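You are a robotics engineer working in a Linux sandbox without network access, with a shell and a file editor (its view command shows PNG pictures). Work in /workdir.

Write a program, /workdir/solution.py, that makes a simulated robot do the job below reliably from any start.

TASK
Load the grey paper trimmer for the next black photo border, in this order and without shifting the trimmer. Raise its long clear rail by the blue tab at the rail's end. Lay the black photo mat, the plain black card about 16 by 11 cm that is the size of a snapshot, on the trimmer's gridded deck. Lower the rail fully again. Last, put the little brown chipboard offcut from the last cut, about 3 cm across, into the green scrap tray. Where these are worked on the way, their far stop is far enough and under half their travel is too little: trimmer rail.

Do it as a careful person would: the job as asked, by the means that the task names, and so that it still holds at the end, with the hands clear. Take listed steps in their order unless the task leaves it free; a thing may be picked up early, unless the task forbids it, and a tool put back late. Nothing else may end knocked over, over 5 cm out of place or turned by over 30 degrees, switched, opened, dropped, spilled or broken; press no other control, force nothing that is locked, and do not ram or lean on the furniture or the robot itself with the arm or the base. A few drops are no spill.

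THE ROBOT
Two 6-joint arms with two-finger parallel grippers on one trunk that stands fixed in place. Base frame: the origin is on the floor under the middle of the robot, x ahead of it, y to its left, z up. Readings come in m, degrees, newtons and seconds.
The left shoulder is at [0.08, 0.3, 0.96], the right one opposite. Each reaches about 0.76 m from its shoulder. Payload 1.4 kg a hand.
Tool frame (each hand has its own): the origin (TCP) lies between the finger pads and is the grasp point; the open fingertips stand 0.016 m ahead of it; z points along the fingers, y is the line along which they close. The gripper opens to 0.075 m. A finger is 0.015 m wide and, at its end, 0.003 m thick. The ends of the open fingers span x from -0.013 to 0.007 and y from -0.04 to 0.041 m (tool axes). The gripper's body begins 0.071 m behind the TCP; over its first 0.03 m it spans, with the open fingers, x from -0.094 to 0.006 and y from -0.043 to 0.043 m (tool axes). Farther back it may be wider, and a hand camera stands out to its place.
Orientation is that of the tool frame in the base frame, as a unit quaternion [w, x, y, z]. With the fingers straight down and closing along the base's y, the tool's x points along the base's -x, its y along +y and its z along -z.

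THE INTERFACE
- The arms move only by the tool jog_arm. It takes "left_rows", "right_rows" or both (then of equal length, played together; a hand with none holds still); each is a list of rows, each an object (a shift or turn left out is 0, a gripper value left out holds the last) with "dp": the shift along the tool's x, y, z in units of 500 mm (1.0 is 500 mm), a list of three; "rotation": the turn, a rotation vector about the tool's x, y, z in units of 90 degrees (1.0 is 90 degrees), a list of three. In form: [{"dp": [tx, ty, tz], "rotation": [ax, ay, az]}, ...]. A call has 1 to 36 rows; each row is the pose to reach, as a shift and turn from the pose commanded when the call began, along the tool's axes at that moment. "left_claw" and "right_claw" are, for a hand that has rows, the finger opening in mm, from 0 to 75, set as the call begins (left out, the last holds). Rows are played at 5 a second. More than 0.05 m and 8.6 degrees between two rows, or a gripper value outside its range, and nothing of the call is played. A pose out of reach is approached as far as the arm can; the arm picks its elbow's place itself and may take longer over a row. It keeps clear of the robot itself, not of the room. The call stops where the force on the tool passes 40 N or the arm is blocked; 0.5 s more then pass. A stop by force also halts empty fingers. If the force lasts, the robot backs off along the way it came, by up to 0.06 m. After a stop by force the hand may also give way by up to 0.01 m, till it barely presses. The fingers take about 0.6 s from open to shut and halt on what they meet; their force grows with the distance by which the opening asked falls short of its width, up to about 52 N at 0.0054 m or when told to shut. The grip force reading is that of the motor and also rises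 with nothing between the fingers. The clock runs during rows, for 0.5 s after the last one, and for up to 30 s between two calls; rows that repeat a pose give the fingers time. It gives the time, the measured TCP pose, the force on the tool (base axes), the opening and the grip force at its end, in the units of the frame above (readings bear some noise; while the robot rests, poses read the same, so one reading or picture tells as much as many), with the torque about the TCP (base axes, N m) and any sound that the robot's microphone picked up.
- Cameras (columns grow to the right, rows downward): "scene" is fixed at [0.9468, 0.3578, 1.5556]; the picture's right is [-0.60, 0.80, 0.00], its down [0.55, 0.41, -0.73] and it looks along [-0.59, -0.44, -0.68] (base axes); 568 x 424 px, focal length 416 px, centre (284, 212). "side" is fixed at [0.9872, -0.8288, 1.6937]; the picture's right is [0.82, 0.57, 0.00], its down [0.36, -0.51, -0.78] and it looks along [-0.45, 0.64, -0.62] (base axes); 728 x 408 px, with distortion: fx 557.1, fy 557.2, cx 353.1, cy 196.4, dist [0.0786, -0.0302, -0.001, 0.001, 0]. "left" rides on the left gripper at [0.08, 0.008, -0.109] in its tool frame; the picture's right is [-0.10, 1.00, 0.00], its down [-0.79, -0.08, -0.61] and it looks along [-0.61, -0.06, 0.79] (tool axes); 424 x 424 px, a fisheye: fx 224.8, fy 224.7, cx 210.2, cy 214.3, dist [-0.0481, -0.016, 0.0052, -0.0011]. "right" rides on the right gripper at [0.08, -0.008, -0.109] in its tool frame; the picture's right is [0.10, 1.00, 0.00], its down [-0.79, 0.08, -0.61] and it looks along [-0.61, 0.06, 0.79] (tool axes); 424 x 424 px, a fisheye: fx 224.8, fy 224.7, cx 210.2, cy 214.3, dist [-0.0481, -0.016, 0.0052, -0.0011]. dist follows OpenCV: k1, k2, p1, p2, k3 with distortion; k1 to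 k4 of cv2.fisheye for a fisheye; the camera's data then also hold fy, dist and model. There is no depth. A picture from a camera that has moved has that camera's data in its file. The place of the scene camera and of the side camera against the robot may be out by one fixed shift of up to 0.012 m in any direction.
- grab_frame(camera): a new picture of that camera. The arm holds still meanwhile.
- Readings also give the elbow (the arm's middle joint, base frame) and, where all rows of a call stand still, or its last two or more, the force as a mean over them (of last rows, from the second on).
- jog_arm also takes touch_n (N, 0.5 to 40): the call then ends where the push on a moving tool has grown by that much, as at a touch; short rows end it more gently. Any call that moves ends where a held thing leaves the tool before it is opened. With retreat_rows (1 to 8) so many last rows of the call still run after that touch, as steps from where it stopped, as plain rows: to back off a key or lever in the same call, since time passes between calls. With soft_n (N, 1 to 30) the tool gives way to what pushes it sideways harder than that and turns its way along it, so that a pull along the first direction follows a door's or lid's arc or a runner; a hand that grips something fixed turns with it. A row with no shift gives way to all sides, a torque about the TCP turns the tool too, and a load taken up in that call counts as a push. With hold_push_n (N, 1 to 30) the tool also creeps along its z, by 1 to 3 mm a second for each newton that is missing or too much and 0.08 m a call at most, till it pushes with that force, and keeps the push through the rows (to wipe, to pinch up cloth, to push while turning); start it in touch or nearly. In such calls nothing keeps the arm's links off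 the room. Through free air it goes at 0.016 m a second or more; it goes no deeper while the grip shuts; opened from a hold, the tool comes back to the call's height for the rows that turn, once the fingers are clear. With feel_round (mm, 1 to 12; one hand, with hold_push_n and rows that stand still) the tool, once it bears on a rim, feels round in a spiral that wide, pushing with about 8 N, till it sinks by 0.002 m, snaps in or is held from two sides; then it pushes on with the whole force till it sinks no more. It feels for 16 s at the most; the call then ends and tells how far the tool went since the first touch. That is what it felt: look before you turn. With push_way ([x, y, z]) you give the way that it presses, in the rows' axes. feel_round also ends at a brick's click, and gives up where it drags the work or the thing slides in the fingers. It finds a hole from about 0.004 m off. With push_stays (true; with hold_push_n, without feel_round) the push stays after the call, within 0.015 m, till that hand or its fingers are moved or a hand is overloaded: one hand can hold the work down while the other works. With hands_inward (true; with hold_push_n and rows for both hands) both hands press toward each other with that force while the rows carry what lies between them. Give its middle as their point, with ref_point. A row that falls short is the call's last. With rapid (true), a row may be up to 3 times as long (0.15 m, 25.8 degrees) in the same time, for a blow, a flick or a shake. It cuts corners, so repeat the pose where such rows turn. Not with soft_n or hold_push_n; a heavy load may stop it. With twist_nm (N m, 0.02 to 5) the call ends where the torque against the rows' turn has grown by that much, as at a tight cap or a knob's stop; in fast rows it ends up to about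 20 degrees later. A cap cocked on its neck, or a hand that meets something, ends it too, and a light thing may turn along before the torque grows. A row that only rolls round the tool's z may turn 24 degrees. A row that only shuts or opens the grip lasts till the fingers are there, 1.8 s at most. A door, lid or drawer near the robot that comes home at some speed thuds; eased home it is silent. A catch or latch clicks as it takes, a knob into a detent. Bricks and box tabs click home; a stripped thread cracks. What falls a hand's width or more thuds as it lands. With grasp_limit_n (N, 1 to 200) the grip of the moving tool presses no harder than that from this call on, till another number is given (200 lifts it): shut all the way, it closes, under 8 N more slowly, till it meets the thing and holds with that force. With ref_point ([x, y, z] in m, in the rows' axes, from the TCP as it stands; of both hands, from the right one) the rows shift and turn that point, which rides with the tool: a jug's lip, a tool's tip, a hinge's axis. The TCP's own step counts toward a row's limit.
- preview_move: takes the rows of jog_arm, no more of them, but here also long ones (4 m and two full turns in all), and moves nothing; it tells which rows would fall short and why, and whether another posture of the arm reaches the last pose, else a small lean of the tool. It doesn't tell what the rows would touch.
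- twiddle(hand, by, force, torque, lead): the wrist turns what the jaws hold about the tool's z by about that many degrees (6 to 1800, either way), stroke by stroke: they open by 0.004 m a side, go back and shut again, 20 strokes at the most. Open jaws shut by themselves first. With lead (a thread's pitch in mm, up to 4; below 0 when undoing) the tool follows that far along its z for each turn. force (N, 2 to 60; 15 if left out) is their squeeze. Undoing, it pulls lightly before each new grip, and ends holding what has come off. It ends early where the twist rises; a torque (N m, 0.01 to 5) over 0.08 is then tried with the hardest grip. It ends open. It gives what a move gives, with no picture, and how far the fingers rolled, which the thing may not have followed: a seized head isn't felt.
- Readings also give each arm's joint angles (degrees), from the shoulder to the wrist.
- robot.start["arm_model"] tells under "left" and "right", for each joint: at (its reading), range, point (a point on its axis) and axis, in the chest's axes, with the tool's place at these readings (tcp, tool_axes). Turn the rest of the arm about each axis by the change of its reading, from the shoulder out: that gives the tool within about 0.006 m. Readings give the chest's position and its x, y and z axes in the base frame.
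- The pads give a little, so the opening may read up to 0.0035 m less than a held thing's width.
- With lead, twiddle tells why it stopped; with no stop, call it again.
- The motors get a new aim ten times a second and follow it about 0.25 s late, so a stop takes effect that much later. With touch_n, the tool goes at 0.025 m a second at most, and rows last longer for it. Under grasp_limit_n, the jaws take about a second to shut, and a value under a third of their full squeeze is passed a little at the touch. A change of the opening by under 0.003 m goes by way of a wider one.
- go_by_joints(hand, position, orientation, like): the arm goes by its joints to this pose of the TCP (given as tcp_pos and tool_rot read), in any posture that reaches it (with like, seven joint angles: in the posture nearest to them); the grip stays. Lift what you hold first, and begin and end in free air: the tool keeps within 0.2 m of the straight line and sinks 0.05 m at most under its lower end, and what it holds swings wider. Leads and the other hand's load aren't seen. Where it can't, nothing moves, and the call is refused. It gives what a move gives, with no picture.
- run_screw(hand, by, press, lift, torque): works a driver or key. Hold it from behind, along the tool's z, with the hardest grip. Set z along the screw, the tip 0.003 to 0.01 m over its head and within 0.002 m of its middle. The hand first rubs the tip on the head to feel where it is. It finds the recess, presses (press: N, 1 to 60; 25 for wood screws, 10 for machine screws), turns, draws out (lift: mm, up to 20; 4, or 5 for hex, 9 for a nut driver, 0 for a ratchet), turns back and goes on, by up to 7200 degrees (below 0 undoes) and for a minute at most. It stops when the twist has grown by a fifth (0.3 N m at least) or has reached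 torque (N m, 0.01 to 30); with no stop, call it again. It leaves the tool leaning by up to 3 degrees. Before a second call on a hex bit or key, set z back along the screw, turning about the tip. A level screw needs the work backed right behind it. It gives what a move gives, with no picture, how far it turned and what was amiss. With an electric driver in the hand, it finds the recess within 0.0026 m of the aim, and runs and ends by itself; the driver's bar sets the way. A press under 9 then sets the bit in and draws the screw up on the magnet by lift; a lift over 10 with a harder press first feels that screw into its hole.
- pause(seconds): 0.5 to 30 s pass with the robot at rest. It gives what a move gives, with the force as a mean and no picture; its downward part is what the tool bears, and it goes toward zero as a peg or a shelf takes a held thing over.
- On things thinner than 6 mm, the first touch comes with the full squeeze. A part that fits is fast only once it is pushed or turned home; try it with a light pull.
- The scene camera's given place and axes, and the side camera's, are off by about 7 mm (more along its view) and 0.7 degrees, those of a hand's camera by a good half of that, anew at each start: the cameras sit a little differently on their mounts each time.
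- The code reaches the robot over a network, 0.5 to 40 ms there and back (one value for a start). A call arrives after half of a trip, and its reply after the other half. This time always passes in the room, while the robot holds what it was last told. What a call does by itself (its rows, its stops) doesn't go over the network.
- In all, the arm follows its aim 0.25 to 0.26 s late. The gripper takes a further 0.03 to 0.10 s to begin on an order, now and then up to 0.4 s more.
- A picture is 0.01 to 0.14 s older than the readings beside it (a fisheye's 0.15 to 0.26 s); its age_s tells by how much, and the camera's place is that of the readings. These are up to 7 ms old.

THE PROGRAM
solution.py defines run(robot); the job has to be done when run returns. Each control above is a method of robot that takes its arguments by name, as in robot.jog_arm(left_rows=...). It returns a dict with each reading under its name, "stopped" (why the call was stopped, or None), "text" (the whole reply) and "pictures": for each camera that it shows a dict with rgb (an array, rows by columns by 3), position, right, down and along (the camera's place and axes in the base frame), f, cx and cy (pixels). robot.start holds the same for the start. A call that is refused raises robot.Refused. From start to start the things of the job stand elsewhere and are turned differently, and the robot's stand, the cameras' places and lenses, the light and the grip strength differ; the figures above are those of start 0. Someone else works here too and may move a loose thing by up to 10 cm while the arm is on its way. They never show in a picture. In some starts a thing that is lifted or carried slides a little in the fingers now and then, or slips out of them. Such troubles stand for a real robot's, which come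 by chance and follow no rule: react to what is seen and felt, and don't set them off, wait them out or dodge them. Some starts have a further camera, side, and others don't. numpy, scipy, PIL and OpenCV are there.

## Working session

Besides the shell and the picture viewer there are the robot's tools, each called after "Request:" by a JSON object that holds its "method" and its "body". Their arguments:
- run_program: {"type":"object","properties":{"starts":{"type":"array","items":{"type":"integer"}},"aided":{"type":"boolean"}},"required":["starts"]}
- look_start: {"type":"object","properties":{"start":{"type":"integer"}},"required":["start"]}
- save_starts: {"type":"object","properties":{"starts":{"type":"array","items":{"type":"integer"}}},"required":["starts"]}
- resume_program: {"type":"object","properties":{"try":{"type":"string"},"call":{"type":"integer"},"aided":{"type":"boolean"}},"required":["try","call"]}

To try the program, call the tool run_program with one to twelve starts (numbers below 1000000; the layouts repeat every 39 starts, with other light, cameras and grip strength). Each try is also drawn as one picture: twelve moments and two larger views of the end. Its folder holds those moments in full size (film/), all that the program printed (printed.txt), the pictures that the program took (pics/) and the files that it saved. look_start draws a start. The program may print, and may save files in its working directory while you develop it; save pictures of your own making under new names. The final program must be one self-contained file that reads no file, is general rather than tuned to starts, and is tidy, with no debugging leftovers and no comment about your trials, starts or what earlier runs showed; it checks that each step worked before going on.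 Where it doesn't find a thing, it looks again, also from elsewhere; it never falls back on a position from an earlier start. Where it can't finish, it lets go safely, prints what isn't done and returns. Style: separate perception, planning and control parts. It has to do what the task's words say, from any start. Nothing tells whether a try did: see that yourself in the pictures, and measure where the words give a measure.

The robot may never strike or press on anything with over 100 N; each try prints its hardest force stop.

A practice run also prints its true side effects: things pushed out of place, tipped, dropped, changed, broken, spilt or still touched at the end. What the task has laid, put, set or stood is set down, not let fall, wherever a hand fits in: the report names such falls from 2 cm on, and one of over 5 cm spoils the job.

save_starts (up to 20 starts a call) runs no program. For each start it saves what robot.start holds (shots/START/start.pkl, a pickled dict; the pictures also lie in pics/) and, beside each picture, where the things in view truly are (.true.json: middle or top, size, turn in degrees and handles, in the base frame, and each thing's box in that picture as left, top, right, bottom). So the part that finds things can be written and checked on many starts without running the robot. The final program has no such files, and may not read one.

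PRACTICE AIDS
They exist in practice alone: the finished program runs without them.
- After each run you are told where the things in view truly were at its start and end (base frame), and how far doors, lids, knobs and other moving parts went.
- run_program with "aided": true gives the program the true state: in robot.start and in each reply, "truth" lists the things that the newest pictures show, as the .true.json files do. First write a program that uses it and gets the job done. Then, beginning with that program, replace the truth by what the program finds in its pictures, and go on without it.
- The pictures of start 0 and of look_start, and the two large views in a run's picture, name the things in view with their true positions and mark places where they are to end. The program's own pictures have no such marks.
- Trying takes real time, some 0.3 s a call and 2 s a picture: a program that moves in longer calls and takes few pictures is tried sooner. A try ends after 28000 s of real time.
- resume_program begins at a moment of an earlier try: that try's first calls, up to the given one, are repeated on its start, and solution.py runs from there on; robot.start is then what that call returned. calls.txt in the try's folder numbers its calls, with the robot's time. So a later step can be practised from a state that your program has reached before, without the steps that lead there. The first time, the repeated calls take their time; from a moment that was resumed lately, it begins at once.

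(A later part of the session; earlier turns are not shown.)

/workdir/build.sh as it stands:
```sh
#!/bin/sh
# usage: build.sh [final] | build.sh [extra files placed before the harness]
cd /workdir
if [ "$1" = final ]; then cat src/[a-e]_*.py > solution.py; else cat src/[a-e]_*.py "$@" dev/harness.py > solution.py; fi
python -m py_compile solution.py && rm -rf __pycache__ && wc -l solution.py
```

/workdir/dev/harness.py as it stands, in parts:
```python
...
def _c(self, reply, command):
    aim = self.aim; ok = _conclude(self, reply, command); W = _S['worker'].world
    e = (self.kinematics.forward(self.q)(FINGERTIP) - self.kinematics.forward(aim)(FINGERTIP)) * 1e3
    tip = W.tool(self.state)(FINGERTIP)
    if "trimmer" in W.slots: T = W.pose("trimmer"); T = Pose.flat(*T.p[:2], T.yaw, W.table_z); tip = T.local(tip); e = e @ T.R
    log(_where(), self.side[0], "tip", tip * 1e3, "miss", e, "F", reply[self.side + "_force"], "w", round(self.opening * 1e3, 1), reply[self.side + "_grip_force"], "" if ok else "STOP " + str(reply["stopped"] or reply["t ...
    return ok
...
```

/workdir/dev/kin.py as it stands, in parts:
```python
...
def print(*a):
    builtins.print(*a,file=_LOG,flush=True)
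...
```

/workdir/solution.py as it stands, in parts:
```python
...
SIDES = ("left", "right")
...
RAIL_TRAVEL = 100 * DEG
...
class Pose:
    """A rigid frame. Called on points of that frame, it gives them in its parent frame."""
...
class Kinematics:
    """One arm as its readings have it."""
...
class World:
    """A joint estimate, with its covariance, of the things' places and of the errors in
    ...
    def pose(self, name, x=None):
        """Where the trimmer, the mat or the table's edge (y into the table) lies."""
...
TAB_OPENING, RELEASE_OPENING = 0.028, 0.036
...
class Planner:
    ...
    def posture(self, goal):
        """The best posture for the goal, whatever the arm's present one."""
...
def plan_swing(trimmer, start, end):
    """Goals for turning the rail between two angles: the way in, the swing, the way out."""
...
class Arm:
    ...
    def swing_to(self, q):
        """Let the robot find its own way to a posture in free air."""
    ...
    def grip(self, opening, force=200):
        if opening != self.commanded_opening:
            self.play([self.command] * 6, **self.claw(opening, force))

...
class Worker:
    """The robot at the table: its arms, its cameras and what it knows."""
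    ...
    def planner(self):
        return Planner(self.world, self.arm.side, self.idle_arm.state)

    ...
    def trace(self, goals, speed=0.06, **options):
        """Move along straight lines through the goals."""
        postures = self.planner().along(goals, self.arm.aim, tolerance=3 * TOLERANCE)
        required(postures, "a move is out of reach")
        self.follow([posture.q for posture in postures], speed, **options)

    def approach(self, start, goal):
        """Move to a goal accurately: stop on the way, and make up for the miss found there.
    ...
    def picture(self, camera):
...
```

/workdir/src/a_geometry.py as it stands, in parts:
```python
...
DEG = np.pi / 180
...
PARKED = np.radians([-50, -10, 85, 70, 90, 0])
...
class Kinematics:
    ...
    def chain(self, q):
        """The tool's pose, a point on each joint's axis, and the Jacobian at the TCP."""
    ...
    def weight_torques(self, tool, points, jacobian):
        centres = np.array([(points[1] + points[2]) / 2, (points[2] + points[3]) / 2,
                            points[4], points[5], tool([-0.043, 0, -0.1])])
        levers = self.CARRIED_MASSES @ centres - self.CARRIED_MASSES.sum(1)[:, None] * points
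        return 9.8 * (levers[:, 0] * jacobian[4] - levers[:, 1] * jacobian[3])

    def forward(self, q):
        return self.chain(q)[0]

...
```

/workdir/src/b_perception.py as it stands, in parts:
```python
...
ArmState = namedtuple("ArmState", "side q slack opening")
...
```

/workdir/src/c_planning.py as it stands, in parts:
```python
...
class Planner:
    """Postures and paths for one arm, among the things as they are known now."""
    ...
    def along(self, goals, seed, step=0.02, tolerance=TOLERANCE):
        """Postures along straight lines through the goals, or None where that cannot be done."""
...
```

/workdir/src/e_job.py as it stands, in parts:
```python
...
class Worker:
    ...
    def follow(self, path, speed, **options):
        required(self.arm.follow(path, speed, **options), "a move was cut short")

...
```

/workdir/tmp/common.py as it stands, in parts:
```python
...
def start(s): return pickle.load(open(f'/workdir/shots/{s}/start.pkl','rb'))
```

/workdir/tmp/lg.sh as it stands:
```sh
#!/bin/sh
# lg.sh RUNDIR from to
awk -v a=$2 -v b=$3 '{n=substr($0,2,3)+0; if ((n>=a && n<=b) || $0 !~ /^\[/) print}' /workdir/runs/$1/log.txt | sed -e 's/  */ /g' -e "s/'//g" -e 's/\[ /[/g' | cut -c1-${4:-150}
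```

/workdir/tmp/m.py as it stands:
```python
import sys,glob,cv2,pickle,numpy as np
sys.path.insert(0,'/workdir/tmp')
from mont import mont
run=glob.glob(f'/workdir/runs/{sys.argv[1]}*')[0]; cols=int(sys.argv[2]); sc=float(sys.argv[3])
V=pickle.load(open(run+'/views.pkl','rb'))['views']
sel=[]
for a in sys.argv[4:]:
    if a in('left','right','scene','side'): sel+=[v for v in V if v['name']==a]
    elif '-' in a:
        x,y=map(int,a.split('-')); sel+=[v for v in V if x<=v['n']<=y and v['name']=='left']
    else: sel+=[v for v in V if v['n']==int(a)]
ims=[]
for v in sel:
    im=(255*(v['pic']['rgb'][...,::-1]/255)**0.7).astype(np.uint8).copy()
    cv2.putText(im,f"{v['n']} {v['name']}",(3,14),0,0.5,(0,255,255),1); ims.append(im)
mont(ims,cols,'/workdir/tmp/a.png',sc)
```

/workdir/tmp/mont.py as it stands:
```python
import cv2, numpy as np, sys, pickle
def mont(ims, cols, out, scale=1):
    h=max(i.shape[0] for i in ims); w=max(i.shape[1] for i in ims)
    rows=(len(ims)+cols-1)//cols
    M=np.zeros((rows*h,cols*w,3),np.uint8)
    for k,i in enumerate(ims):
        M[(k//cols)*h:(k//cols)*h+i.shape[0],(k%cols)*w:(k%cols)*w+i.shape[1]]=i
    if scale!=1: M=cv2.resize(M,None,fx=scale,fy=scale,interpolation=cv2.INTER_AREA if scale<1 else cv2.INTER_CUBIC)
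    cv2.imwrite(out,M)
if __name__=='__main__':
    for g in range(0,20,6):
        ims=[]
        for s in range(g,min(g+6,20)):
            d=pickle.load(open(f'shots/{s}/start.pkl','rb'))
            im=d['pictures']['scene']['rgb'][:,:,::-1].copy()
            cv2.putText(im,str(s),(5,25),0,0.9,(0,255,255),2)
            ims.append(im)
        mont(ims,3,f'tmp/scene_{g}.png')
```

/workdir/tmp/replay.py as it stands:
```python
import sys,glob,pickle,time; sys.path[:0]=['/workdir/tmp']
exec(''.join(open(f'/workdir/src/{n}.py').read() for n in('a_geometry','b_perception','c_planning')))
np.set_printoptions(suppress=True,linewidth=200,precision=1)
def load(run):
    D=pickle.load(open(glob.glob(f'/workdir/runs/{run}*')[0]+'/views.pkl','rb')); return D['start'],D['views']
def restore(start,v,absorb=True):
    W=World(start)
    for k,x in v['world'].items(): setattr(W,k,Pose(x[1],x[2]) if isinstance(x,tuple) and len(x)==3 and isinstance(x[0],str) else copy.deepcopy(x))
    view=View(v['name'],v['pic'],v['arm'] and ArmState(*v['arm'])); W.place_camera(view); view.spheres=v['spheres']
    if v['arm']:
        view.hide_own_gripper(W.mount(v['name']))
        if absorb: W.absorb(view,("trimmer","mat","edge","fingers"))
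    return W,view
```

Request:
{"method": "run_program", "body": {"starts": [8,15,1,0], "aided": true}}

```text
start 8: the program ran to its end; ended at 370 s after 163 calls; force stops 0; side effects: none; picture: runs/020_start8/film.png
truly, at the start (base frame, m): trimmer rail middle [0.631, -0.037, 0.774], turned to -0.0 degrees (shut 0.0, open 100.0); black photo mat middle [0.453, 0.198, 0.762], its own corners [[0.358, 0.219, 0.76], [0.467, 0.102, 0.76], [0.547, 0.177, 0.76], [0.438, 0.294, 0.76]], 100% lying open; trimmer deck top [0.599, 0.009, 0.771], turned -45.0 degrees; chipboard offcut middle [0.616, 0.282, 0.761], turned -5.0 degrees; green scrap tray middle [0.556, 0.346, 0.775], turned 39.0 degrees; beach snapshot middle [0.318, 0.361, 0.762], its own corners [[0.227, 0.372, 0.76], [0.342, 0.272, 0.76], [0.409, 0.349, 0.76], [0.294, 0.449, 0.761]], 100% lying open; hills snapshot middle [0.463, 0.463, 0.762], its own corners [[0.375, 0.485, 0.76], [0.476, 0.373, 0.76], [0.552, 0.441, 0.76], [0.45, 0.554, 0.76]], 100% lying open; swing-out ruler middle [0.532, 0.098, 0.768], turned to 0.0 degrees (shut 0.0, open 90.0); rubber brayer middle [0.424, 0.601, 0.772], turned -42.0 degrees; journal card middle [0.548, 0.598, 0.761], its own corners [[0.486, 0.585, 0.76], [0.542, 0.534, 0.76], [0.61, 0.61, 0.76], [0.554, 0.661, 0.76]], 100% lying open; paper trimmer middle [0.598, 0.015, 0.77], turned -45.0 degrees; fern card middle [0.756, 0.331, 0.763], its own corners [[0.706, 0.291, 0.76], [0.779, 0.272, 0.763], [0.805, 0.37, 0.762], [0.732, 0.39, 0.76]], 100% lying open; rubber roller middle [0.474, 0.658, 0.776], turned to -0.1 degrees (shut 0.0, open 360.0); narrow black mat middle [0.633, 0.583, 0.761], its own corners [[0.551, 0.516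, 0.76], [0.572, 0.497, 0.76], [0.715, 0.65, 0.76], [0.694, 0.67, 0.76]], 100% lying open; width stop middle [0.725, 0.117, 0.779], slid to 0.0 (shut 0.0, open 0.09)
truly, at the end (base frame, m): trimmer rail middle [0.635, -0.049, 0.774], turned to 0.2 degrees (shut 0.0, open 100.0); black photo mat middle [0.606, -0.003, 0.772], its own corners [[0.623, 0.092, 0.774], [0.511, -0.022, 0.769], [0.589, -0.099, 0.77], [0.701, 0.015, 0.774]], 100% lying open; trimmer deck top [0.603, -0.002, 0.771], turned -45.0 degrees; chipboard offcut middle [0.558, 0.348, 0.765], turned -9.0 degrees; green scrap tray middle [0.556, 0.346, 0.775], turned 39.0 degrees; rubber brayer middle [0.424, 0.601, 0.772], turned -42.0 degrees; beach snapshot middle [0.318, 0.361, 0.762], its own corners [[0.227, 0.372, 0.76], [0.342, 0.272, 0.76], [0.409, 0.349, 0.76], [0.294, 0.449, 0.761]], 100% lying open; hills snapshot middle [0.463, 0.463, 0.762], its own corners [[0.375, 0.485, 0.76], [0.476, 0.373, 0.76], [0.552, 0.441, 0.76], [0.45, 0.554, 0.76]], 100% lying open; rubber roller middle [0.474, 0.658, 0.776], turned to -0.1 degrees (shut 0.0, open 360.0)
truly, parts that move: trimmer rail turns from 0 (shut) to 100 (open) degrees: -0 at the start, -0 to 100 on the way, 0.2 at the end; swing-out ruler turns from 0 (shut) to 90 (open) degrees: 0 at the start, 0 to 0 on the way, 0 at the end; rubber roller turns from 0 (shut) to 360 (open) degrees: -0.1 at the start, -0.1 to -0.1 on the way, -0.1 at the end; width stop slides from 0 (shut) to 90 (open) mm: 0 at the start, 0 to 0 on the way, 0 at the end

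start 15: the program ran to its end; ended at 350 s after 130 calls; force stops 0; side effects: none; picture: runs/020_start15/film.png
truly, at the start (base frame, m): trimmer rail middle [0.472, 0.42, 0.774], turned to -0.0 degrees (shut 0.0, open 100.0); black photo mat middle [0.18, 0.46, 0.762], its own corners [[0.098, 0.408, 0.76], [0.258, 0.402, 0.76], [0.262, 0.512, 0.76], [0.102, 0.518, 0.76]], 100% lying open; trimmer deck top [0.417, 0.43, 0.771], turned 0.0 degrees; chipboard offcut middle [0.034, 0.555, 0.761], turned -35.0 degrees; green scrap tray middle [0.182, 0.654, 0.775], turned 174.0 degrees; fern card middle [0.3, 0.768, 0.763], its own corners [[0.293, 0.705, 0.76], [0.359, 0.743, 0.763], [0.308, 0.831, 0.762], [0.242, 0.793, 0.76]], 100% lying open; hills snapshot middle [0.0, 0.655, 0.762], its own corners [[-0.078, 0.608, 0.76], [0.073, 0.6, 0.76], [0.078, 0.702, 0.76], [-0.073, 0.71, 0.76]], 100% lying open; swing-out ruler middle [0.307, 0.445, 0.768], turned to 0.0 degrees (shut 0.0, open 90.0); width stop middle [0.43, 0.595, 0.779], slid to 0.0 (shut 0.0, open 0.09); black feather die-cut middle [0.35, 0.822, 0.763], turned 20.0 degrees; beach snapshot middle [-0.03, 0.48, 0.762], its own corners [[-0.102, 0.424, 0.76], [0.049, 0.434, 0.76], [0.042, 0.536, 0.76], [-0.109, 0.526, 0.761]], 100% lying open; narrow black mat middle [0.035, 0.86, 0.761], its own corners [[0.024, 0.755, 0.76], [0.053, 0.756, 0.76], [0.046, 0.965, 0.76], [0.017, 0.964, 0.76]], 100% lying open; black compass die-cut middle [0.367, 0.852, 0.763], turned -3.0 degrees; black wheel die-cut middle [0.354, 0.885, 0.763], turned 0.0 degrees; paper trimmer middle [0.412, 0.434, 0.77], turned 0.0 degrees; black arrow die-cut middle [0.341, 0.906, 0.763], turned 50.0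 degrees
truly, at the end (base frame, m): trimmer rail middle [0.472, 0.42, 0.774], turned to 0.0 degrees (shut 0.0, open 100.0); black photo mat middle [0.416, 0.356, 0.77], its own corners [[0.49, 0.419, 0.771], [0.331, 0.403, 0.771], [0.342, 0.293, 0.768], [0.501, 0.309, 0.769]], 100% lying open; trimmer deck top [0.417, 0.43, 0.771], turned 0.0 degrees; chipboard offcut middle [0.175, 0.661, 0.765], turned -72.0 degrees; green scrap tray middle [0.182, 0.654, 0.775], turned 175.0 degrees; swing-out ruler middle [0.307, 0.445, 0.768], turned to 0.0 degrees (shut 0.0, open 90.0); width stop middle [0.43, 0.595, 0.779], slid to 0.0 (shut 0.0, open 0.09); paper trimmer middle [0.413, 0.434, 0.77], turned 0.0 degrees; fern card middle [0.3, 0.768, 0.763], its own corners [[0.293, 0.705, 0.76], [0.359, 0.743, 0.763], [0.308, 0.831, 0.762], [0.242, 0.793, 0.76]], 100% lying open
truly, parts that move: trimmer rail turns from 0 (shut) to 100 (open) degrees: -0 at the start, -0 to 99.1 on the way, 0 at the end; swing-out ruler turns from 0 (shut) to 90 (open) degrees: 0 at the start, 0 to 0 on the way, 0 at the end; width stop slides from 0 (shut) to 90 (open) mm: 0 at the start, 0 to 0 on the way, 0 at the end; rubber roller turns from 0 (shut) to 360 (open) degrees: -0.1 at the start, -0.1 to -0.1 on the way, -0.1 at the end

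start 1: the program ran to its end; ended at 504 s after 182 calls; force stops 0; side effects: none; picture: runs/020_start1/film.png
truly, at the start (base frame, m): trimmer rail middle [0.56, -0.037, 0.774], turned to -0.0 degrees (shut 0.0, open 100.0); black photo mat middle [0.382, 0.198, 0.762], its own corners [[0.287, 0.219, 0.76], [0.396, 0.102, 0.76], [0.477, 0.177, 0.76], [0.368, 0.294, 0.76]], 100% lying open; trimmer deck top [0.528, 0.009, 0.771], turned -45.0 degrees; chipboard offcut middle [0.324, 0.291, 0.761], turned -91.0 degrees; green scrap tray middle [0.536, 0.392, 0.775], turned -139.0 degrees; beach snapshot middle [0.247, 0.361, 0.762], its own corners [[0.157, 0.372, 0.76], [0.271, 0.272, 0.76], [0.338, 0.349, 0.76], [0.224, 0.449, 0.761]], 100% lying open; hills snapshot middle [0.392, 0.463, 0.762], its own corners [[0.304, 0.485, 0.76], [0.405, 0.373, 0.76], [0.481, 0.441, 0.76], [0.38, 0.554, 0.76]], 100% lying open; swing-out ruler middle [0.461, 0.098, 0.768], turned to 0.0 degrees (shut 0.0, open 90.0); rubber brayer middle [0.353, 0.601, 0.772], turned -42.0 degrees; fern card middle [0.685, 0.331, 0.763], its own corners [[0.635, 0.291, 0.76], [0.708, 0.272, 0.763], [0.735, 0.37, 0.762], [0.662, 0.39, 0.76]], 100% lying open; journal card middle [0.477, 0.598, 0.761], its own corners [[0.415, 0.585, 0.76], [0.471, 0.534, 0.76], [0.54, 0.61, 0.76], [0.483, 0.661, 0.76]], 100% lying open; width stop middle [0.654, 0.117, 0.779], slid to 0.0 (shut 0.0, open 0.09); paper trimmer middle [0.528, 0.015, 0.77], turned -45.0 degrees; narrow black mat middle [0.562, 0.583, 0.761], its own corners [[0.48, 0.516, 0.76], [0.501, 0.497, 0.76], [0.644, 0.65, 0.76], [0.623, 0.67, 0.76]], 100% lying open; rubber roller middle [0.403, 0.658, 0.776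], turned to -0.1 degrees (shut 0.0, open 360.0); black feather die-cut middle [0.758, 0.334, 0.763], turned -25.0 degrees
truly, at the end (base frame, m): trimmer rail middle [0.712, 0.115, 0.97], turned to 100.0 degrees (shut 0.0, open 100.0); black photo mat middle [0.529, 0.007, 0.774], its own corners [[0.481, 0.092, 0.772], [0.467, -0.068, 0.769], [0.576, -0.077, 0.771], [0.59, 0.082, 0.774]], 100% lying open; trimmer deck top [0.528, 0.011, 0.771], turned -45.0 degrees; chipboard offcut middle [0.324, 0.291, 0.761], turned -91.0 degrees; green scrap tray middle [0.536, 0.392, 0.775], turned -139.0 degrees; rubber brayer middle [0.353, 0.601, 0.772], turned -42.0 degrees; hills snapshot middle [0.392, 0.463, 0.762], its own corners [[0.304, 0.485, 0.76], [0.405, 0.373, 0.76], [0.481, 0.441, 0.76], [0.38, 0.554, 0.76]], 100% lying open; beach snapshot middle [0.247, 0.361, 0.762], its own corners [[0.157, 0.372, 0.76], [0.271, 0.272, 0.76], [0.338, 0.349, 0.76], [0.224, 0.449, 0.761]], 100% lying open; rubber roller middle [0.403, 0.658, 0.776], turned to -0.1 degrees (shut 0.0, open 360.0); journal card middle [0.477, 0.598, 0.761], its own corners [[0.415, 0.585, 0.76], [0.471, 0.534, 0.76], [0.54, 0.61, 0.76], [0.483, 0.661, 0.76]], 100% lying open
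truly, parts that move: trimmer rail turns from 0 (shut) to 100 (open) degrees: -0 at the start, -0 to 100 on the way, 100 at the end; swing-out ruler turns from 0 (shut) to 90 (open) degrees: 0 at the start, 0 to 0.8 on the way, 0.8 at the end; width stop slides from 0 (shut) to 90 (open) mm: 0 at the start, 0 to 0 on the way, 0 at the end; rubber roller turns from 0 (shut) to 360 (open) degrees: -0.1 at the start, -0.1 to -0.1 on the way, -0.1 at the end
Could not lay the mat on the deck: a move was cut short.
Not done: lay the mat on the deck; lower the rail; put the offcut into the tray

start 0: the program ran to its end; ended at 421 s after 186 calls; force stops 0; side effects: none; picture: runs/020_start0/film.png
truly, at the start (base frame, m): trimmer rail middle [0.595, -0.143, 0.774], turned to -0.0 degrees (shut 0.0, open 100.0); black photo mat middle [0.417, 0.092, 0.762], its own corners [[0.323, 0.113, 0.76], [0.432, -0.004, 0.76], [0.512, 0.071, 0.76], [0.403, 0.188, 0.76]], 100% lying open; trimmer deck top [0.563, -0.097, 0.771], turned -45.0 degrees; chipboard offcut middle [0.488, 0.142, 0.761], turned -38.0 degrees; green scrap tray middle [0.563, 0.191, 0.775], turned -51.0 degrees; hills snapshot middle [0.428, 0.357, 0.762], its own corners [[0.339, 0.379, 0.76], [0.441, 0.267, 0.76], [0.516, 0.335, 0.76], [0.415, 0.448, 0.76]], 100% lying open; beach snapshot middle [0.283, 0.255, 0.762], its own corners [[0.192, 0.266, 0.76], [0.307, 0.166, 0.76], [0.374, 0.243, 0.76], [0.259, 0.343, 0.761]], 100% lying open; rubber brayer middle [0.388, 0.495, 0.772], turned -42.0 degrees; journal card middle [0.513, 0.491, 0.761], its own corners [[0.45, 0.479, 0.76], [0.506, 0.428, 0.76], [0.575, 0.504, 0.76], [0.519, 0.555, 0.76]], 100% lying open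; rubber roller middle [0.438, 0.552, 0.776], turned to -0.1 degrees (shut 0.0, open 360.0); paper trimmer middle [0.563, -0.091, 0.77], turned -45.0 degrees; narrow black mat middle [0.597, 0.477, 0.761], its own corners [[0.515, 0.41, 0.76], [0.536, 0.391, 0.76], [0.68, 0.544, 0.76], [0.659, 0.564, 0.76]], 100% lying open; swing-out ruler middle [0.496, -0.008, 0.768], turned to 0.0 degrees (shut 0.0, open 90.0); fern card middle [0.72, 0.225, 0.763], its own corners [[0.671, 0.185, 0.76], [0.744, 0.166, 0.763], [0.77, 0.264, 0.762], [0.697, 0.284, 0.76]], 100% lying open; cream card blank middle [0.569, 0.654, 0.762], its own corners [[0.557, 0.564, 0.76], [0.658, 0.672, 0.76], [0.581, 0.744, 0.76], [0.48, 0.636, 0.76]], 100% lying open; width stop middle [0.689, 0.011, 0.779], slid to 0.0 (shut 0.0, open 0.09)
truly, at the end (base frame, m): trimmer rail middle [0.745, 0.006, 0.97], turned to 99.0 degrees (shut 0.0, open 100.0); black photo mat middle [0.352, -0.006, 0.762], its own corners [[0.256, 0.01, 0.759], [0.37, -0.102, 0.759], [0.447, -0.023, 0.76], [0.333, 0.089, 0.76]], 100% lying open; trimmer deck top [0.564, -0.097, 0.771], turned -45.0 degrees; chipboard offcut middle [0.488, 0.142, 0.761], turned -38.0 degrees; green scrap tray middle [0.563, 0.191, 0.775], turned -51.0 degrees; rubber brayer middle [0.388, 0.495, 0.772], turned -42.0 degrees; rubber roller middle [0.438, 0.552, 0.776], turned to -0.1 degrees (shut 0.0, open 360.0); hills snapshot middle [0.428, 0.357, 0.762], its own corners [[0.339, 0.379, 0.76], [0.441, 0.267, 0.76], [0.516, 0.335, 0.76], [0.415, 0.448, 0.76]], 100% lying open; journal card middle [0.513, 0.491, 0.761], its own corners [[0.45, 0.479, 0.76], [0.506, 0.428, 0.76], [0.575, 0.504, 0.76], [0.519, 0.555, 0.76]], 100%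 lying open; beach snapshot middle [0.283, 0.255, 0.762], its own corners [[0.192, 0.266, 0.76], [0.307, 0.166, 0.76], [0.374, 0.243, 0.76], [0.259, 0.343, 0.761]], 100% lying open
truly, parts that move: trimmer rail turns from 0 (shut) to 100 (open) degrees: -0 at the start, -0 to 99 on the way, 99 at the end; rubber roller turns from 0 (shut) to 360 (open) degrees: -0.1 at the start, -0.1 to -0.1 on the way, -0.1 at the end; swing-out ruler turns from 0 (shut) to 90 (open) degrees: 0 at the start, 0 to 0 on the way, 0 at the end; width stop slides from 0 (shut) to 90 (open) mm: 0 at the start, 0 to 0 on the way, 0 at the end
Could not lay the mat on the deck: a move was cut short.
Not done: lay the mat on the deck; lower the rail; put the offcut into the tray
```

```bash
cd /workdir/tmp && for s in 8 1 0; do echo == $s; grep "SETBACK\|STOP" ../runs/020_start$s/log.txt | sed 's/  */ /g' | cut -c1-330 | head -5; done; grep "TRUE trimmer deck" ../runs/020_start8/log.txt | cut -c1-100
```

```text
== 8
== 1
[ 68 179] carry_mat l tip [-85.7 -75.7 54. ] miss [-46.9 -42.2 11.1] F [0.1, -1.3, 2.4] w 1.6 27.3 STOP t: 178.8
[ 68 179] SETBACK a move was cut short
[ 70 181] _b>back_off l tip [-85.6 -75.5 54. ] miss [ 0. 0.2 13.7] F [-0.8, -1.8, 3.5] w 1.6 27.4 STOP t: 181.1
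[ 72 184] _b>back_off l tip [-85.7 -76.8 56.6] miss [35.2 14.7 -9. ] F [3.6, -4.6, -0.9] w 15.6 0.0 STOP t: 184.1
== 0
[ 57 143] pinch_mat>trace l tip [-214.6 -140.1 24.1] miss [-1.1 2. 6.9] F [-3.6, 12.3, 1.9] w 51.6 0.1 STOP t: 143.3
[ 57 143] SETBACK a move was cut short
[ 69 169] pinch_mat>trace l tip [-213.8 -141.1 23.1] miss [-0.4 0.9 5.7] F [-1.4, 7.6, 0.6] w 51.6 0.1 STOP t: 169.4
[ 69 169] SETBACK a move was cut short
[ 81 196] pinch_mat>trace l tip [-214. -141.6 23.9] miss [-0.9 0.7 6.4] F [-0.7, 4.9, 1.0] w 51.6 0.1 STOP t: 195.6
[  1     0]    TRUE trimmer deck {'top': [0.599, 0.009, 0.771], 'yaw': -45.0}
[ 37    92]    TRUE trimmer deck {'top': [0.599, 0.008, 0.771], 'yaw': -45.0}
[ 92   232]    TRUE trimmer deck {'top': [0.603, -0.002, 0.771], 'yaw': -45.0}
```

```bash
cd /workdir/tmp && grep -A8 "^\[ 68" ../runs/020_start1/log.txt | head -12 | cut -c1-200; ls ../runs/020_start1; sed -n '68,69p' ../runs/020_start1/calls.txt | cut -c1-600;  sed -n '57,58p' ../runs/020_start0/calls.txt | cut -c1-600; ./lg.sh 020_start8 74 112 130 | grep -v "absorb\|look_at"
```

```text
[ 68   179] carry_mat l tip [-85.7 -75.7  54. ] miss [-46.9 -42.2  11.1] F [0.1, -1.3, 2.4] w 1.6 27.3 STOP t: 178.8
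left_tcp_pos: [0.4063, 0.0227, 0.8085]
left_tool_rot: [0.486, 0.649, 0.483, 0.331]
left_force: [0.1, -1.3, 2.4]
left_ft_torque: [0.02, 0.03, 0.05]
left_grip_width: 0.0016
left_grip_force: 27.3
left_joint angles: [55.6, 47.5, 0.0, 136.9, -72.4, 124.5, -74.6]
left_elbow: [0.1808, 0.123, 1.138
[ 68   179] SETBACK a move was cut short
[ 70   181] _b>back_off l tip [-85.6 -75.5  54. ] miss [ 0.   0.2 13.7] F [-0.8, -1.8, 3.5] w 1.6 27.4 STOP t: 181.1
left_tcp_pos: [0.4065, 0.0228, 0.8086]
calls.txt
film
film.png
log.txt
pics
printed.txt
solution.py
views.pkl
68 178.8 s jog_arm
69 180.3 s pause
57 143.3 s jog_arm
58 144.8 s pause
[74 191] TRUE black photo mat {centre: [0.603, 0.006, 0.774], top_z: 0.776, yaw: -133, cz: [14, 10, 9, 14]}
[74 191] find_mat => True 0.6s
[77 199] locate_rail>travel l tip [-33. 214.5 380.4] miss [0.3 1. 1.2] F [-7.1, -0.7, -2.0] w 74.5 0.0 
[80 199] measure_rail => 1.754 0.2s
[81 201] turn_rail>travel l tip [-14. 216.3 383.3] miss [0.6 -0.1 3.2] F [-4.5, 1.1, -0.4] w 74.5 0.0 
[82 202] turn_rail>trace l tip [-13.6 216.1 377.7] miss [0.3 0.7 -2.5] F [1.2, 0.0, 2.0] w 74.5 0.0 
[84 205] turn_rail>approach>trace l tip [32.9 218.1 383.1] miss [1.1 -0.7 0.5] F [-7.3, 1.0, -0.2] w 74.5 0.0 
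[85 208] turn_rail>approach>trace l tip [64.5 222.3 380.6] miss [1.2 0. -2.5] F [-5.1, 0.8, -0.4] w 74.5 0.1 
[86 211] turn_rail>grip l tip [64.6 223.3 380.4] miss [1.2 1.1 -2.8] F [-2.3, 0.7, 0.5] w 27.9 0.0 
[87 220] turn_rail>trace l tip [66.7 -176.2 88.3] miss [0.3 9. 70.6] F [-3.4, 4.2, 2.9] w 28.1 0.4 
[88 222] turn_rail>trace l tip [67.2 -184.4 22.7] miss [0.3 -0.4 6.1] F [-3.4, 4.0, 3.9] w 27.9 0.1 
[89 225] turn_rail>trace l tip [65.1 -217.1 64. ] miss [-1.9 -1.6 -4.5] F [3.3, -4.6, -2.1] w 27.9 0.0 
[92 232] TRUE trimmer rail {now: 0.2}
[92 232] TRUE black photo mat {centre: [0.606, -0.003, 0.772], top_z: 0.774, yaw: -134, cz: [14, 9, 10, 14]}
[92 232] TRUE trimmer deck {top: [0.603, -0.002, 0.771], yaw: -45.0}
[93 238] locate_rail>travel l tip [46.3 -215. 68.2] miss [-0.6 -0.3 -0.5] F [-2.3, 5.6, 3.5] w 74.9 0.1 
[96 238] measure_rail => 0.019 0.2s
[97 240] turn_rail>travel l tip [65.8 -215.7 75.3] miss [-1. 0.8 -0.9] F [-3.6, 4.4, 1.8] w 74.9 0.1 
[98 242] turn_rail>grip l tip [65.3 -214. 73.3] miss [-1.5 1.7 -2.9] F [-2.4, 3.7, 1.5] w 27.7 0.1 
[99 244] turn_rail>trace l tip [67.7 -214.9 16.9] miss [0.8 -0.7 0.8] F [-1.9, 3.6, 2.7] w 27.7 0.1 
[101 247] turn_rail>approach>trace l tip [66.3 -198.3 12.3] miss [-0.3 0.2 -3.5] F [3.1, -4.8, -3.7] w 27.7 0.1 
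[102 249] turn_rail>approach>trace l tip [66.9 -185.8 14.7] miss [-0.3 -0.2 -3.9] F [1.9, -4.2, -3.0] w 27.7 0.0 
[103 250] turn_rail>trace l tip [66.9 -187.3 14.8] miss [0.1 -2.4 -1.7] F [-1.2, 1.4, 1.9] w 27.7 0.1 
[104 253] turn_rail>trace l tip [65.4 -216.3 63.3] miss [-1.4 -1.2 -4.9] F [2.5, -5.7, -3.5] w 27.7 0.1 
[108 267] locate_rail>travel l tip [46.6 -214.7 68.6] miss [-0.4 -0.3 0. ] F [-0.8, 1.4, 2.2] w 75.1 0.1 
[111 267] measure_rail => 0.019 0.2s
[112 269] turn_rail>travel l tip [64.8 -215.2 74.8] miss [-2. 1.3 -1.3] F [-3.4, 4.1, 1.3] w 75.1 0.0 
```

```bash
cd /workdir && python - <<'EOF'
p='dev/harness.py'; s=open(p).read()
s=s.replace('''str(reply["stopped"] or reply["text"][:300]))''','''str(reply["stopped"]) + str(np.degrees(self.q)) + " ".join(l for l in reply["text"].split("\\n") if not l.startswith(("left_", "right_", "t:", "chest", "truth")))[:600])''')
open(p,'w').write(s)
EOF
grep -A8 "^\[ 57.*STOP" runs/020_start0/log.txt | grep "joint\|tcp\|rot"; grep -A8 "STOP" runs/020_start1/log.txt | grep "joint\|STOP" | cut -c1-100 | head -24; ls dev
```

```text
left_tcp_pos: [0.2954, -0.0628, 0.7911]
left_tool_rot: [0.183, 0.324, 0.869, 0.327]
left_joint angles: [69.1, 74.9, 0.0, 38.7, 84.2, 131.0, 34.9]
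[ 68   179] carry_mat l tip [-85.7 -75.7  54. ] miss [-46.9 -42.2  11.1] F [0.1, -1.3, 2.4] w 1.6 27
left_joint angles: [55.6, 47.5, 0.0, 136.9, -72.4, 124.5, -74.6]
[ 70   181] _b>back_off l tip [-85.6 -75.5  54. ] miss [ 0.   0.2 13.7] F [-0.8, -1.8, 3.5] w 1.6 27
left_joint angles: [55.6, 47.6, 0.0, 136.9, -72.5, 124.5, -74.6]
[ 72   184] _b>back_off l tip [-85.7 -76.8  56.6] miss [35.2 14.7 -9. ] F [3.6, -4.6, -0.9] w 15.6 0
left_joint angles: [55.8, 47.5, 0.0, 137.1, -73.3, 124.8, -74.6]
cam.py
e1.py
e2.py
e3.py
exp_pinch.py
harness.py
kin.py
reg.py
```

```bash
cd /workdir/tmp && ls ../runs/020_start8/film ../runs/020_start0/film | tr '\n' ' '; python m.py 020_start8 3 1 78 83 92
```

```text
../runs/020_start0/film: 00_0s.png 01_22s.png 02_49s.png 03_75s.png 04_93s.png 05_124s.png 06_155s.png 07_191s.png 08_241s.png 09_301s.png 10_356s.png 11_421s.png  ../runs/020_start8/film: 00_0s.png 01_22s.png 02_56s.png 03_76s.png 04_97s.png 05_127s.png 06_168s.png 07_199s.png 08_238s.png 09_267s.png 10_320s.png 11_370s.png 
```

View /workdir/tmp/a.png

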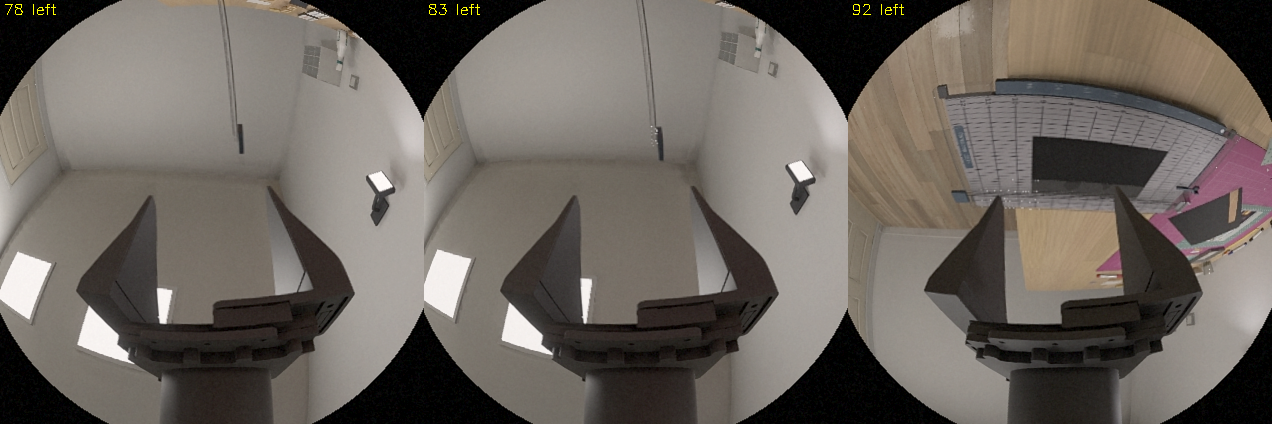

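```bash
cd /workdir && cat > tmp/mkresume.py <<'EOF'
# mkresume.py RUN CALL body.py : builds solution.py that restores the world of the last view up to CALL
import sys,pickle,glob,base64,subprocess,zlib
run,call,body=sys.argv[1],int(sys.argv[2]),sys.argv[3]
D=pickle.load(open(glob.glob(f'/workdir/runs/{run}*')[0]+'/views.pkl','rb'))
sys.path.insert(0,'/workdir/tmp'); from replay import *
v=[v for v in D['views'] if v['n']<=call and v['name']=='left'][-1]; W,_=restore(D['start'],v)
st={k:(("P",x.p,x.R) if isinstance(x,Pose) else x) for k,x in vars(W).items() if k not in("kinematics","mounts")}
s0={k:x for k,x in D['start'].items() if k not in('pictures','truth','text')}
blob=base64.b64encode(zlib.compress(pickle.dumps((st,s0,{k:(m.p,m.R) for k,m in W.mounts.items()})))).decode()
open('/workdir/tmp/_res.py','w').write(f'''
import pickle as _p2, base64 as _b2, zlib as _z2
def resumed(robot):
    st,s0,m=_p2.loads(_z2.decompress(_b2.b64decode("{blob}")))
    def init(self,start):
        self.kinematics={{s:Kinematics(s0,s) for s in SIDES}}; self.mounts={{k:Pose(*x) for k,x in m.items()}}
        for k,x in st.items(): setattr(self,k,Pose(x[1],x[2]) if isinstance(x,tuple) and len(x)==3 and isinstance(x[0],str) else x)
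    World.__init__=init
    robot.start.setdefault("pictures",{{}})
    w=Worker(robot); w.fixed_cameras={[n for n in D['start']['pictures'] if n not in('left','right')]}
    return w
'''+open(body).read())
subprocess.run(['/workdir/build.sh','tmp/_res.py'])
EOF
cat > tmp/b1.py <<'EOF'
def run(robot):
    w=resumed(robot); W=w.world; arm=w.arm
    way_in, swing, way_out = plan_swing(W.pose("trimmer"), RAIL_TRAVEL, 0)
    arm.swing_to(w.planner().posture(way_in[0]).q)
    W.rail_angle=None
    at=w.approach(*way_in[-2:]); w.picture("left"); w.picture("scene")
    arm.grip(TAB_OPENING); g=[at,*swing]
    for i in range(0,len(g)-1,4):
        w.trace(g[i:i+5],0.08); w.picture("left"); w.picture("scene")
    w.trace([swing[-1], *way_out], 0.05); w.picture("scene")
EOF
python tmp/mkresume.py 020_start8 83 tmp/b1.py
```

```text
1860 solution.py
```

Request:
{"method": "resume_program", "body": {"try": "020_start8", "call": 83, "aided": true}}

```text
start 8: the program ran to its end; ended at 237 s after 35 calls; force stops 0; side effects: none; picture: runs/021_start8/film.png
truly, at the start (base frame, m): trimmer rail middle [0.631, -0.037, 0.774], turned to -0.0 degrees (shut 0.0, open 100.0); black photo mat middle [0.453, 0.198, 0.762], its own corners [[0.358, 0.219, 0.76], [0.467, 0.102, 0.76], [0.547, 0.177, 0.76], [0.438, 0.294, 0.76]], 100% lying open; trimmer deck top [0.599, 0.009, 0.771], turned -45.0 degrees; chipboard offcut middle [0.616, 0.282, 0.761], turned -5.0 degrees; green scrap tray middle [0.556, 0.346, 0.775], turned 39.0 degrees; beach snapshot middle [0.318, 0.361, 0.762], its own corners [[0.227, 0.372, 0.76], [0.342, 0.272, 0.76], [0.409, 0.349, 0.76], [0.294, 0.449, 0.761]], 100% lying open; hills snapshot middle [0.463, 0.463, 0.762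], its own corners [[0.375, 0.485, 0.76], [0.476, 0.373, 0.76], [0.552, 0.441, 0.76], [0.45, 0.554, 0.76]], 100% lying open; swing-out ruler middle [0.532, 0.098, 0.768], turned to 0.0 degrees (shut 0.0, open 90.0); rubber brayer middle [0.424, 0.601, 0.772], turned -42.0 degrees; journal card middle [0.548, 0.598, 0.761], its own corners [[0.486, 0.585, 0.76], [0.542, 0.534, 0.76], [0.61, 0.61, 0.76], [0.554, 0.661, 0.76]], 100% lying open; paper trimmer middle [0.598, 0.015, 0.77], turned -45.0 degrees; fern card middle [0.756, 0.331, 0.763], its own corners [[0.706, 0.291, 0.76], [0.779, 0.272, 0.763], [0.805, 0.37, 0.762], [0.732, 0.39, 0.76]], 100% lying open; rubber roller middle [0.474, 0.658, 0.776], turned to -0.1 degrees (shut 0.0, open 360.0); narrow black mat middle [0.633, 0.583, 0.761], its own corners [[0.551, 0.516, 0.76], [0.572, 0.497, 0.76], [0.715, 0.65, 0.76], [0.694, 0.67, 0.76]], 100% lying open; width stop middle [0.725, 0.117, 0.779], slid to 0.0 (shut 0.0, open 0.09)
truly, at the end (base frame, m): trimmer rail middle [0.636, -0.047, 0.774], turned to 0.1 degrees (shut 0.0, open 100.0); black photo mat middle [0.607, -0.002, 0.772], its own corners [[0.623, 0.093, 0.774], [0.512, -0.022, 0.769], [0.592, -0.098, 0.77], [0.703, 0.017, 0.774]], 100% lying open; trimmer deck top [0.604, -0.001, 0.771], turned -45.0 degrees; chipboard offcut middle [0.616, 0.282, 0.761], turned -5.0 degrees; green scrap tray middle [0.556, 0.346, 0.775], turned 39.0 degrees; paper trimmer middle [0.604, 0.005, 0.77], turned -45.0 degrees; swing-out ruler middle [0.537, 0.087, 0.768], turned to 0.0 degrees (shut 0.0, open 90.0); width stop middle [0.73, 0.107, 0.779], slid to 0.0 (shut 0.0, open 0.09)
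truly, parts that move: trimmer rail turns from 0 (shut) to 100 (open) degrees: -0 at the start, -0 to 100 on the way, 0.1 at the end; swing-out ruler turns from 0 (shut) to 90 (open) degrees: 0 at the start, 0 to 0 on the way, 0 at the end; rubber roller turns from 0 (shut) to 360 (open) degrees: -0.1 at the start, -0.1 to -0.1 on the way, -0.1 at the end; width stop slides from 0 (shut) to 90 (open) mm: 0 at the start, 0 to 0 on the way, 0 at the end
```

```bash
cd /workdir/tmp && ./lg.sh 021_start8 0 40 120 | grep -v "mat\|offcut\|tray"; python m.py 021_start8 5 0.7 left
```

```text
[1 203] swing_to l tip [-14. 216.5 376.7] miss [0.2 0.8 -3.9] F [8.9, -0.2, 1.8] w 74.5 0.1 
[2 206] approach>trace l tip [33. 217.7 383.3] miss [1.1 -0.9 0.7] F [-7.2, 0.9, 0.1] w 74.5 0.1 
[3 209] approach>trace l tip [64.7 222.8 376.7] miss [1.7 0.2 -6.9] F [-3.5, 1.5, -0.7] w 74.5 0.1 
[4 209] TRUE trimmer rail {now: 100.0}
[4 209] TRUE trimmer deck {top: [0.599, 0.008, 0.771], yaw: -45.0}
[6 212] grip l tip [64.4 223.9 375.9] miss [1.3 1.3 -7.8] F [-0.3, 1.3, 0.0] w 27.9 0.0 
[7 214] trace l tip [63.1 155.5 359.5] miss [1.9 4.4 -24.3] F [7.8, -0.9, -2.3] w 27.9 0.1 
[8 214] TRUE trimmer rail {now: 89.5}
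[8 214] TRUE trimmer deck {top: [0.6, 0.008, 0.771], yaw: -45.0}
[10 217] trace l tip [58.7 88.1 345.2] miss [-2.2 6.9 -24.6] F [6.3, -1.7, -1.0] w 27.9 0.1 
[11 217] TRUE trimmer rail {now: 78.0}
[11 217] TRUE trimmer deck {top: [0.601, 0.007, 0.771], yaw: -45.0}
[13 219] trace l tip [58.2 23.5 319.8] miss [-3.8 5.6 -24.5] F [8.1, -1.7, 0.4] w 27.9 0.1 
[14 219] TRUE trimmer rail {now: 66.3}
[14 219] TRUE trimmer deck {top: [0.602, 0.004, 0.771], yaw: -46.0}
[16 222] trace l tip [58.8 -32.2 284.5] miss [-4.3 7.3 -23.3] F [5.4, -2.9, -0.4] w 27.9 0.0 
[17 222] TRUE trimmer rail {now: 54.8}
[17 222] TRUE trimmer deck {top: [0.603, 0.001, 0.771], yaw: -45.0}
[19 224] trace l tip [62.8 -91.4 256.8] miss [-1. -0.5 -3.5] F [0.4, 0.1, 1.4] w 28.1 0.3 
[20 224] TRUE trimmer rail {now: 41.2}
[20 224] TRUE trimmer deck {top: [0.603, 0.0, 0.771], yaw: -45.0}
[22 226] trace l tip [64.9 -135.7 195.9] miss [0. -1. -2.4] F [0.9, 1.0, 1.1] w 28.1 0.1 
[23 226] TRUE trimmer rail {now: 29.4}
[25 229] trace l tip [64.8 -164. 126.2] miss [-1.1 0.4 -2.5] F [-3.6, 4.7, 1.4] w 28.1 0.5 
[26 229] TRUE trimmer rail {now: 17.3}
[28 231] trace l tip [64.6 -181.6 47.9] miss [-2.1 -0.1 -6.3] F [-1.5, 1.7, 1.8] w 28.1 0.4 
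[29 231] TRUE trimmer rail {now: 4.5}
[31 233] trace l tip [69.3 -183.6 22.5] miss [2.5 0.1 5.9] F [-5.9, 8.1, 6.2] w 27.9 0.1 
[32 233] TRUE trimmer rail {now: 0.7}
[32 233] TRUE trimmer deck {top: [0.604, -0.001, 0.771], yaw: -45.0}
[34 237] trace l tip [63.5 -213.3 61. ] miss [-3.5 1.2 -7.6] F [2.7, -2.0, -3.3] w 27.9 0.0 
[35 237] TRUE trimmer rail {now: 0.1}
[35 237] END cpu 4
```

View /workdir/tmp/a.png

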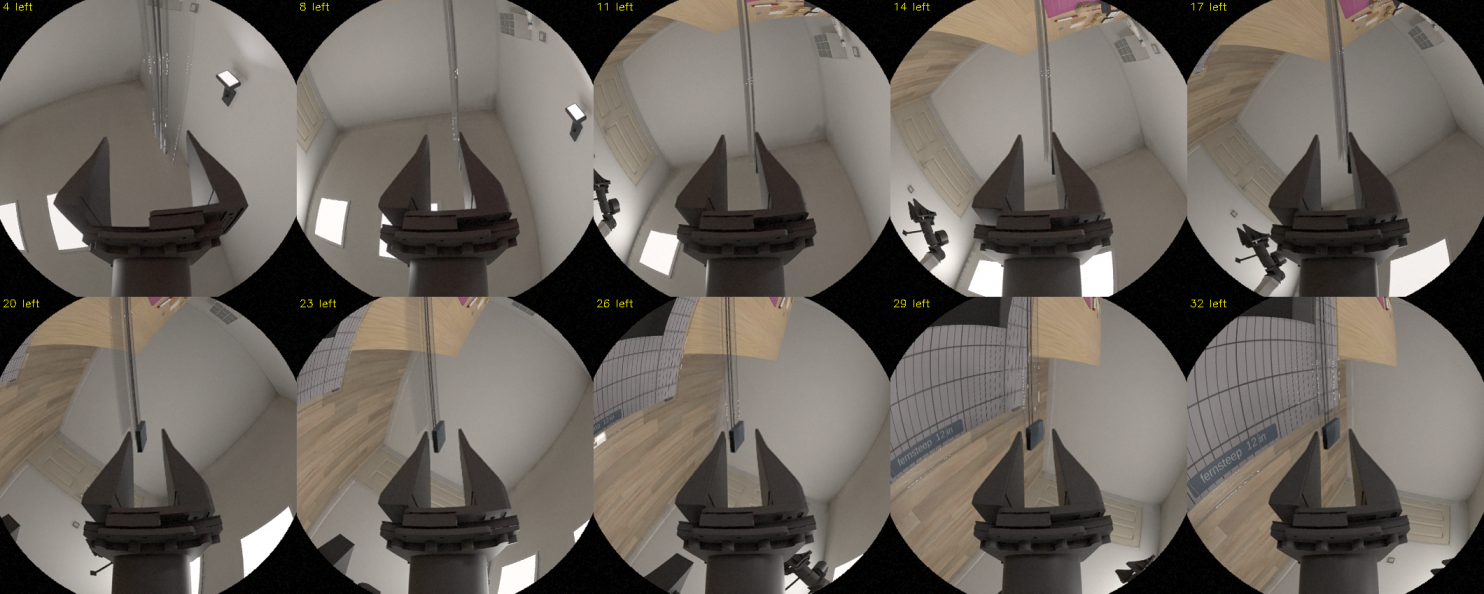

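```bash
cd /workdir/tmp && cat > t_q.py <<'EOF'
from replay import *
s0,V0=load('020_start8'); W,_=restore(s0,[v for v in V0 if v['n']==83][0])
_,V=load('021_start8'); V=[v for v in V if v['name']=='left']
P=Planner(W,'left',ArmState('right',PARKED,0,0.075))
wi,sw,wo=plan_swing(W.pose('trimmer'),RAIL_TRAVEL,0); q=P.posture(wi[0]).q; W.rail_angle=None
P=Planner(W,'left',ArmState('right',PARKED,0,0.075)); K=W.kinematics['left']
g=[wi[-1],*sw]; q=P.along(wi,q)[-1].q
for k,i in enumerate(range(0,len(g)-1,4)):
    path=P.along(g[i:i+5],q); 
    if k<2:
        for p in path: print('     ',np.degrees(p.q),round(p.cost,1))
    q=path[-1].q
    print(np.degrees(q),np.degrees(V[k+1]['arm'][1]-q),V[k+1]['arm'][2],K.weight_torques(*K.chain(q))[1:4])
EOF
OMP_NUM_THREADS=1 python t_q.py
```

```text
      [ 11.1  70.5  26.  -30.4  82.   15.2] 8.5
      [ 10.3  68.3  28.7 -30.   75.2  15.4] 6.0
      [ 10.1  64.9  33.2 -29.5  67.9  13. ] 3.9
      [ 10.3  61.8  36.5 -27.5  62.5   9.9] 2.5
      [ 10.9  58.8  39.  -23.7  58.4   5.9] 1.6
[ 10.9  58.8  39.  -23.7  58.4   5.9] [-0.1  0.7  1.3  1.   0.4  0.1] [-1.  1.  1.  1.  1.  1.] [12.   5.7  1.3]
      [ 10.9  58.8  39.  -23.7  58.4   5.9] 1.6
      [ 11.9  55.9  40.9 -18.3  55.9   0.9] 0.9
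      [ 13.2  53.3  42.3 -12.3  55.2  -4.7] 0.6
      [ 14.8  51.   43.2  -6.1  55.8 -10.3] 0.3
      [ 16.6  49.   43.9  -0.2  57.5 -15.7] 0.1
[ 16.6  49.   43.9  -0.2  57.5 -15.7] [-0.5  0.6  1.5  1.2  0.5 -0. ] [-1.  1.  1.  1.  1.  1.] [11.3  5.7  1.4]
[ 24.8  40.7  56.6   4.2  68.  -30.5] [-0.3  0.7  1.   1.7  1.   0.5] [-1.  1.  1.  1.  1.  1.] [10.6  5.8  1.4]
[ 32.6  35.2  74.6  -8.3  77.7 -40.6] [-0.5  1.   0.3  2.3  0.8  0.1] [-1.   1.  -0.9  1.   1.   1. ] [10.1  5.9  1.4]
[ 40.   35.6  86.4 -20.6  87.2 -50.8] [ 0.   0.   0.4 -0.1 -0.   0.1] [-0.9 -1.  -0.1  1.  -1.   1. ] [10.   5.7  1.4]
[ 45.7  40.5  90.1 -24.9  92.3 -61.2] [ 0.1  0.2 -0.2  0.3 -0.   0.2] [-0.8 -1.  -1.   1.  -1.   1. ] [10.2  5.4  1.4]
[ 50.1  48.7  89.3 -26.6  97.8 -70.7] [-0.1  0.   0.3  0.  -0.2  0.1] [-1. -1.  1.  1. -1.  1.] [10.6  5.1  1.4]
[ 53.5  59.6  84.  -26.4 104.2 -79.1] [ 0.   0.4 -0.2  1.   0.   0. ] [-0.9 -1.   1.   1.  -1.   1. ] [11.1  4.8  1.3]
[ 54.6  66.4  80.5 -28.4 107.7 -83.5] [ 0.  -0.2 -0.2 -0.4  0.3  0.1] [-0.9 -1.   0.9  1.  -0.3  1. ] [11.3  4.6  1.3]
```

```bash
cd /workdir && cat > tmp/b2.py <<'EOF'
def run(robot):
    w=Worker(robot); arm=w.arm; K=arm.kinematics
    A=np.radians([11.1,70.5,26.,-30.4,82.,15.2]); B=np.radians([10.9,58.8,39.,-23.7,58.4,5.9])
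    arm.swing_to(B)
    for joint_speed in (12,4,1.5):
        def timed(waypoints, speed):
            n=np.abs(waypoints[-1]-arm.aim)[2]/(joint_speed*DEG*0.2)
            pace=np.r_[0.5,np.ones(int(n)),0.5,0.2]; return arm.aim+np.outer(np.cumsum(pace)/pace.sum(),waypoints[-1]-arm.aim)
        arm.timed=timed
        for s in (0.3,1,0.9,0.6,0,1,0):
            q=B+s*(A-B); arm.follow([q])
            print(joint_speed,s,np.degrees(arm.q-q).round(1),round((K.forward(arm.q).p-K.forward(q).p)[2]*1e3,1))
EOF
./build.sh tmp/b2.py
```

```text
1851 solution.py
```

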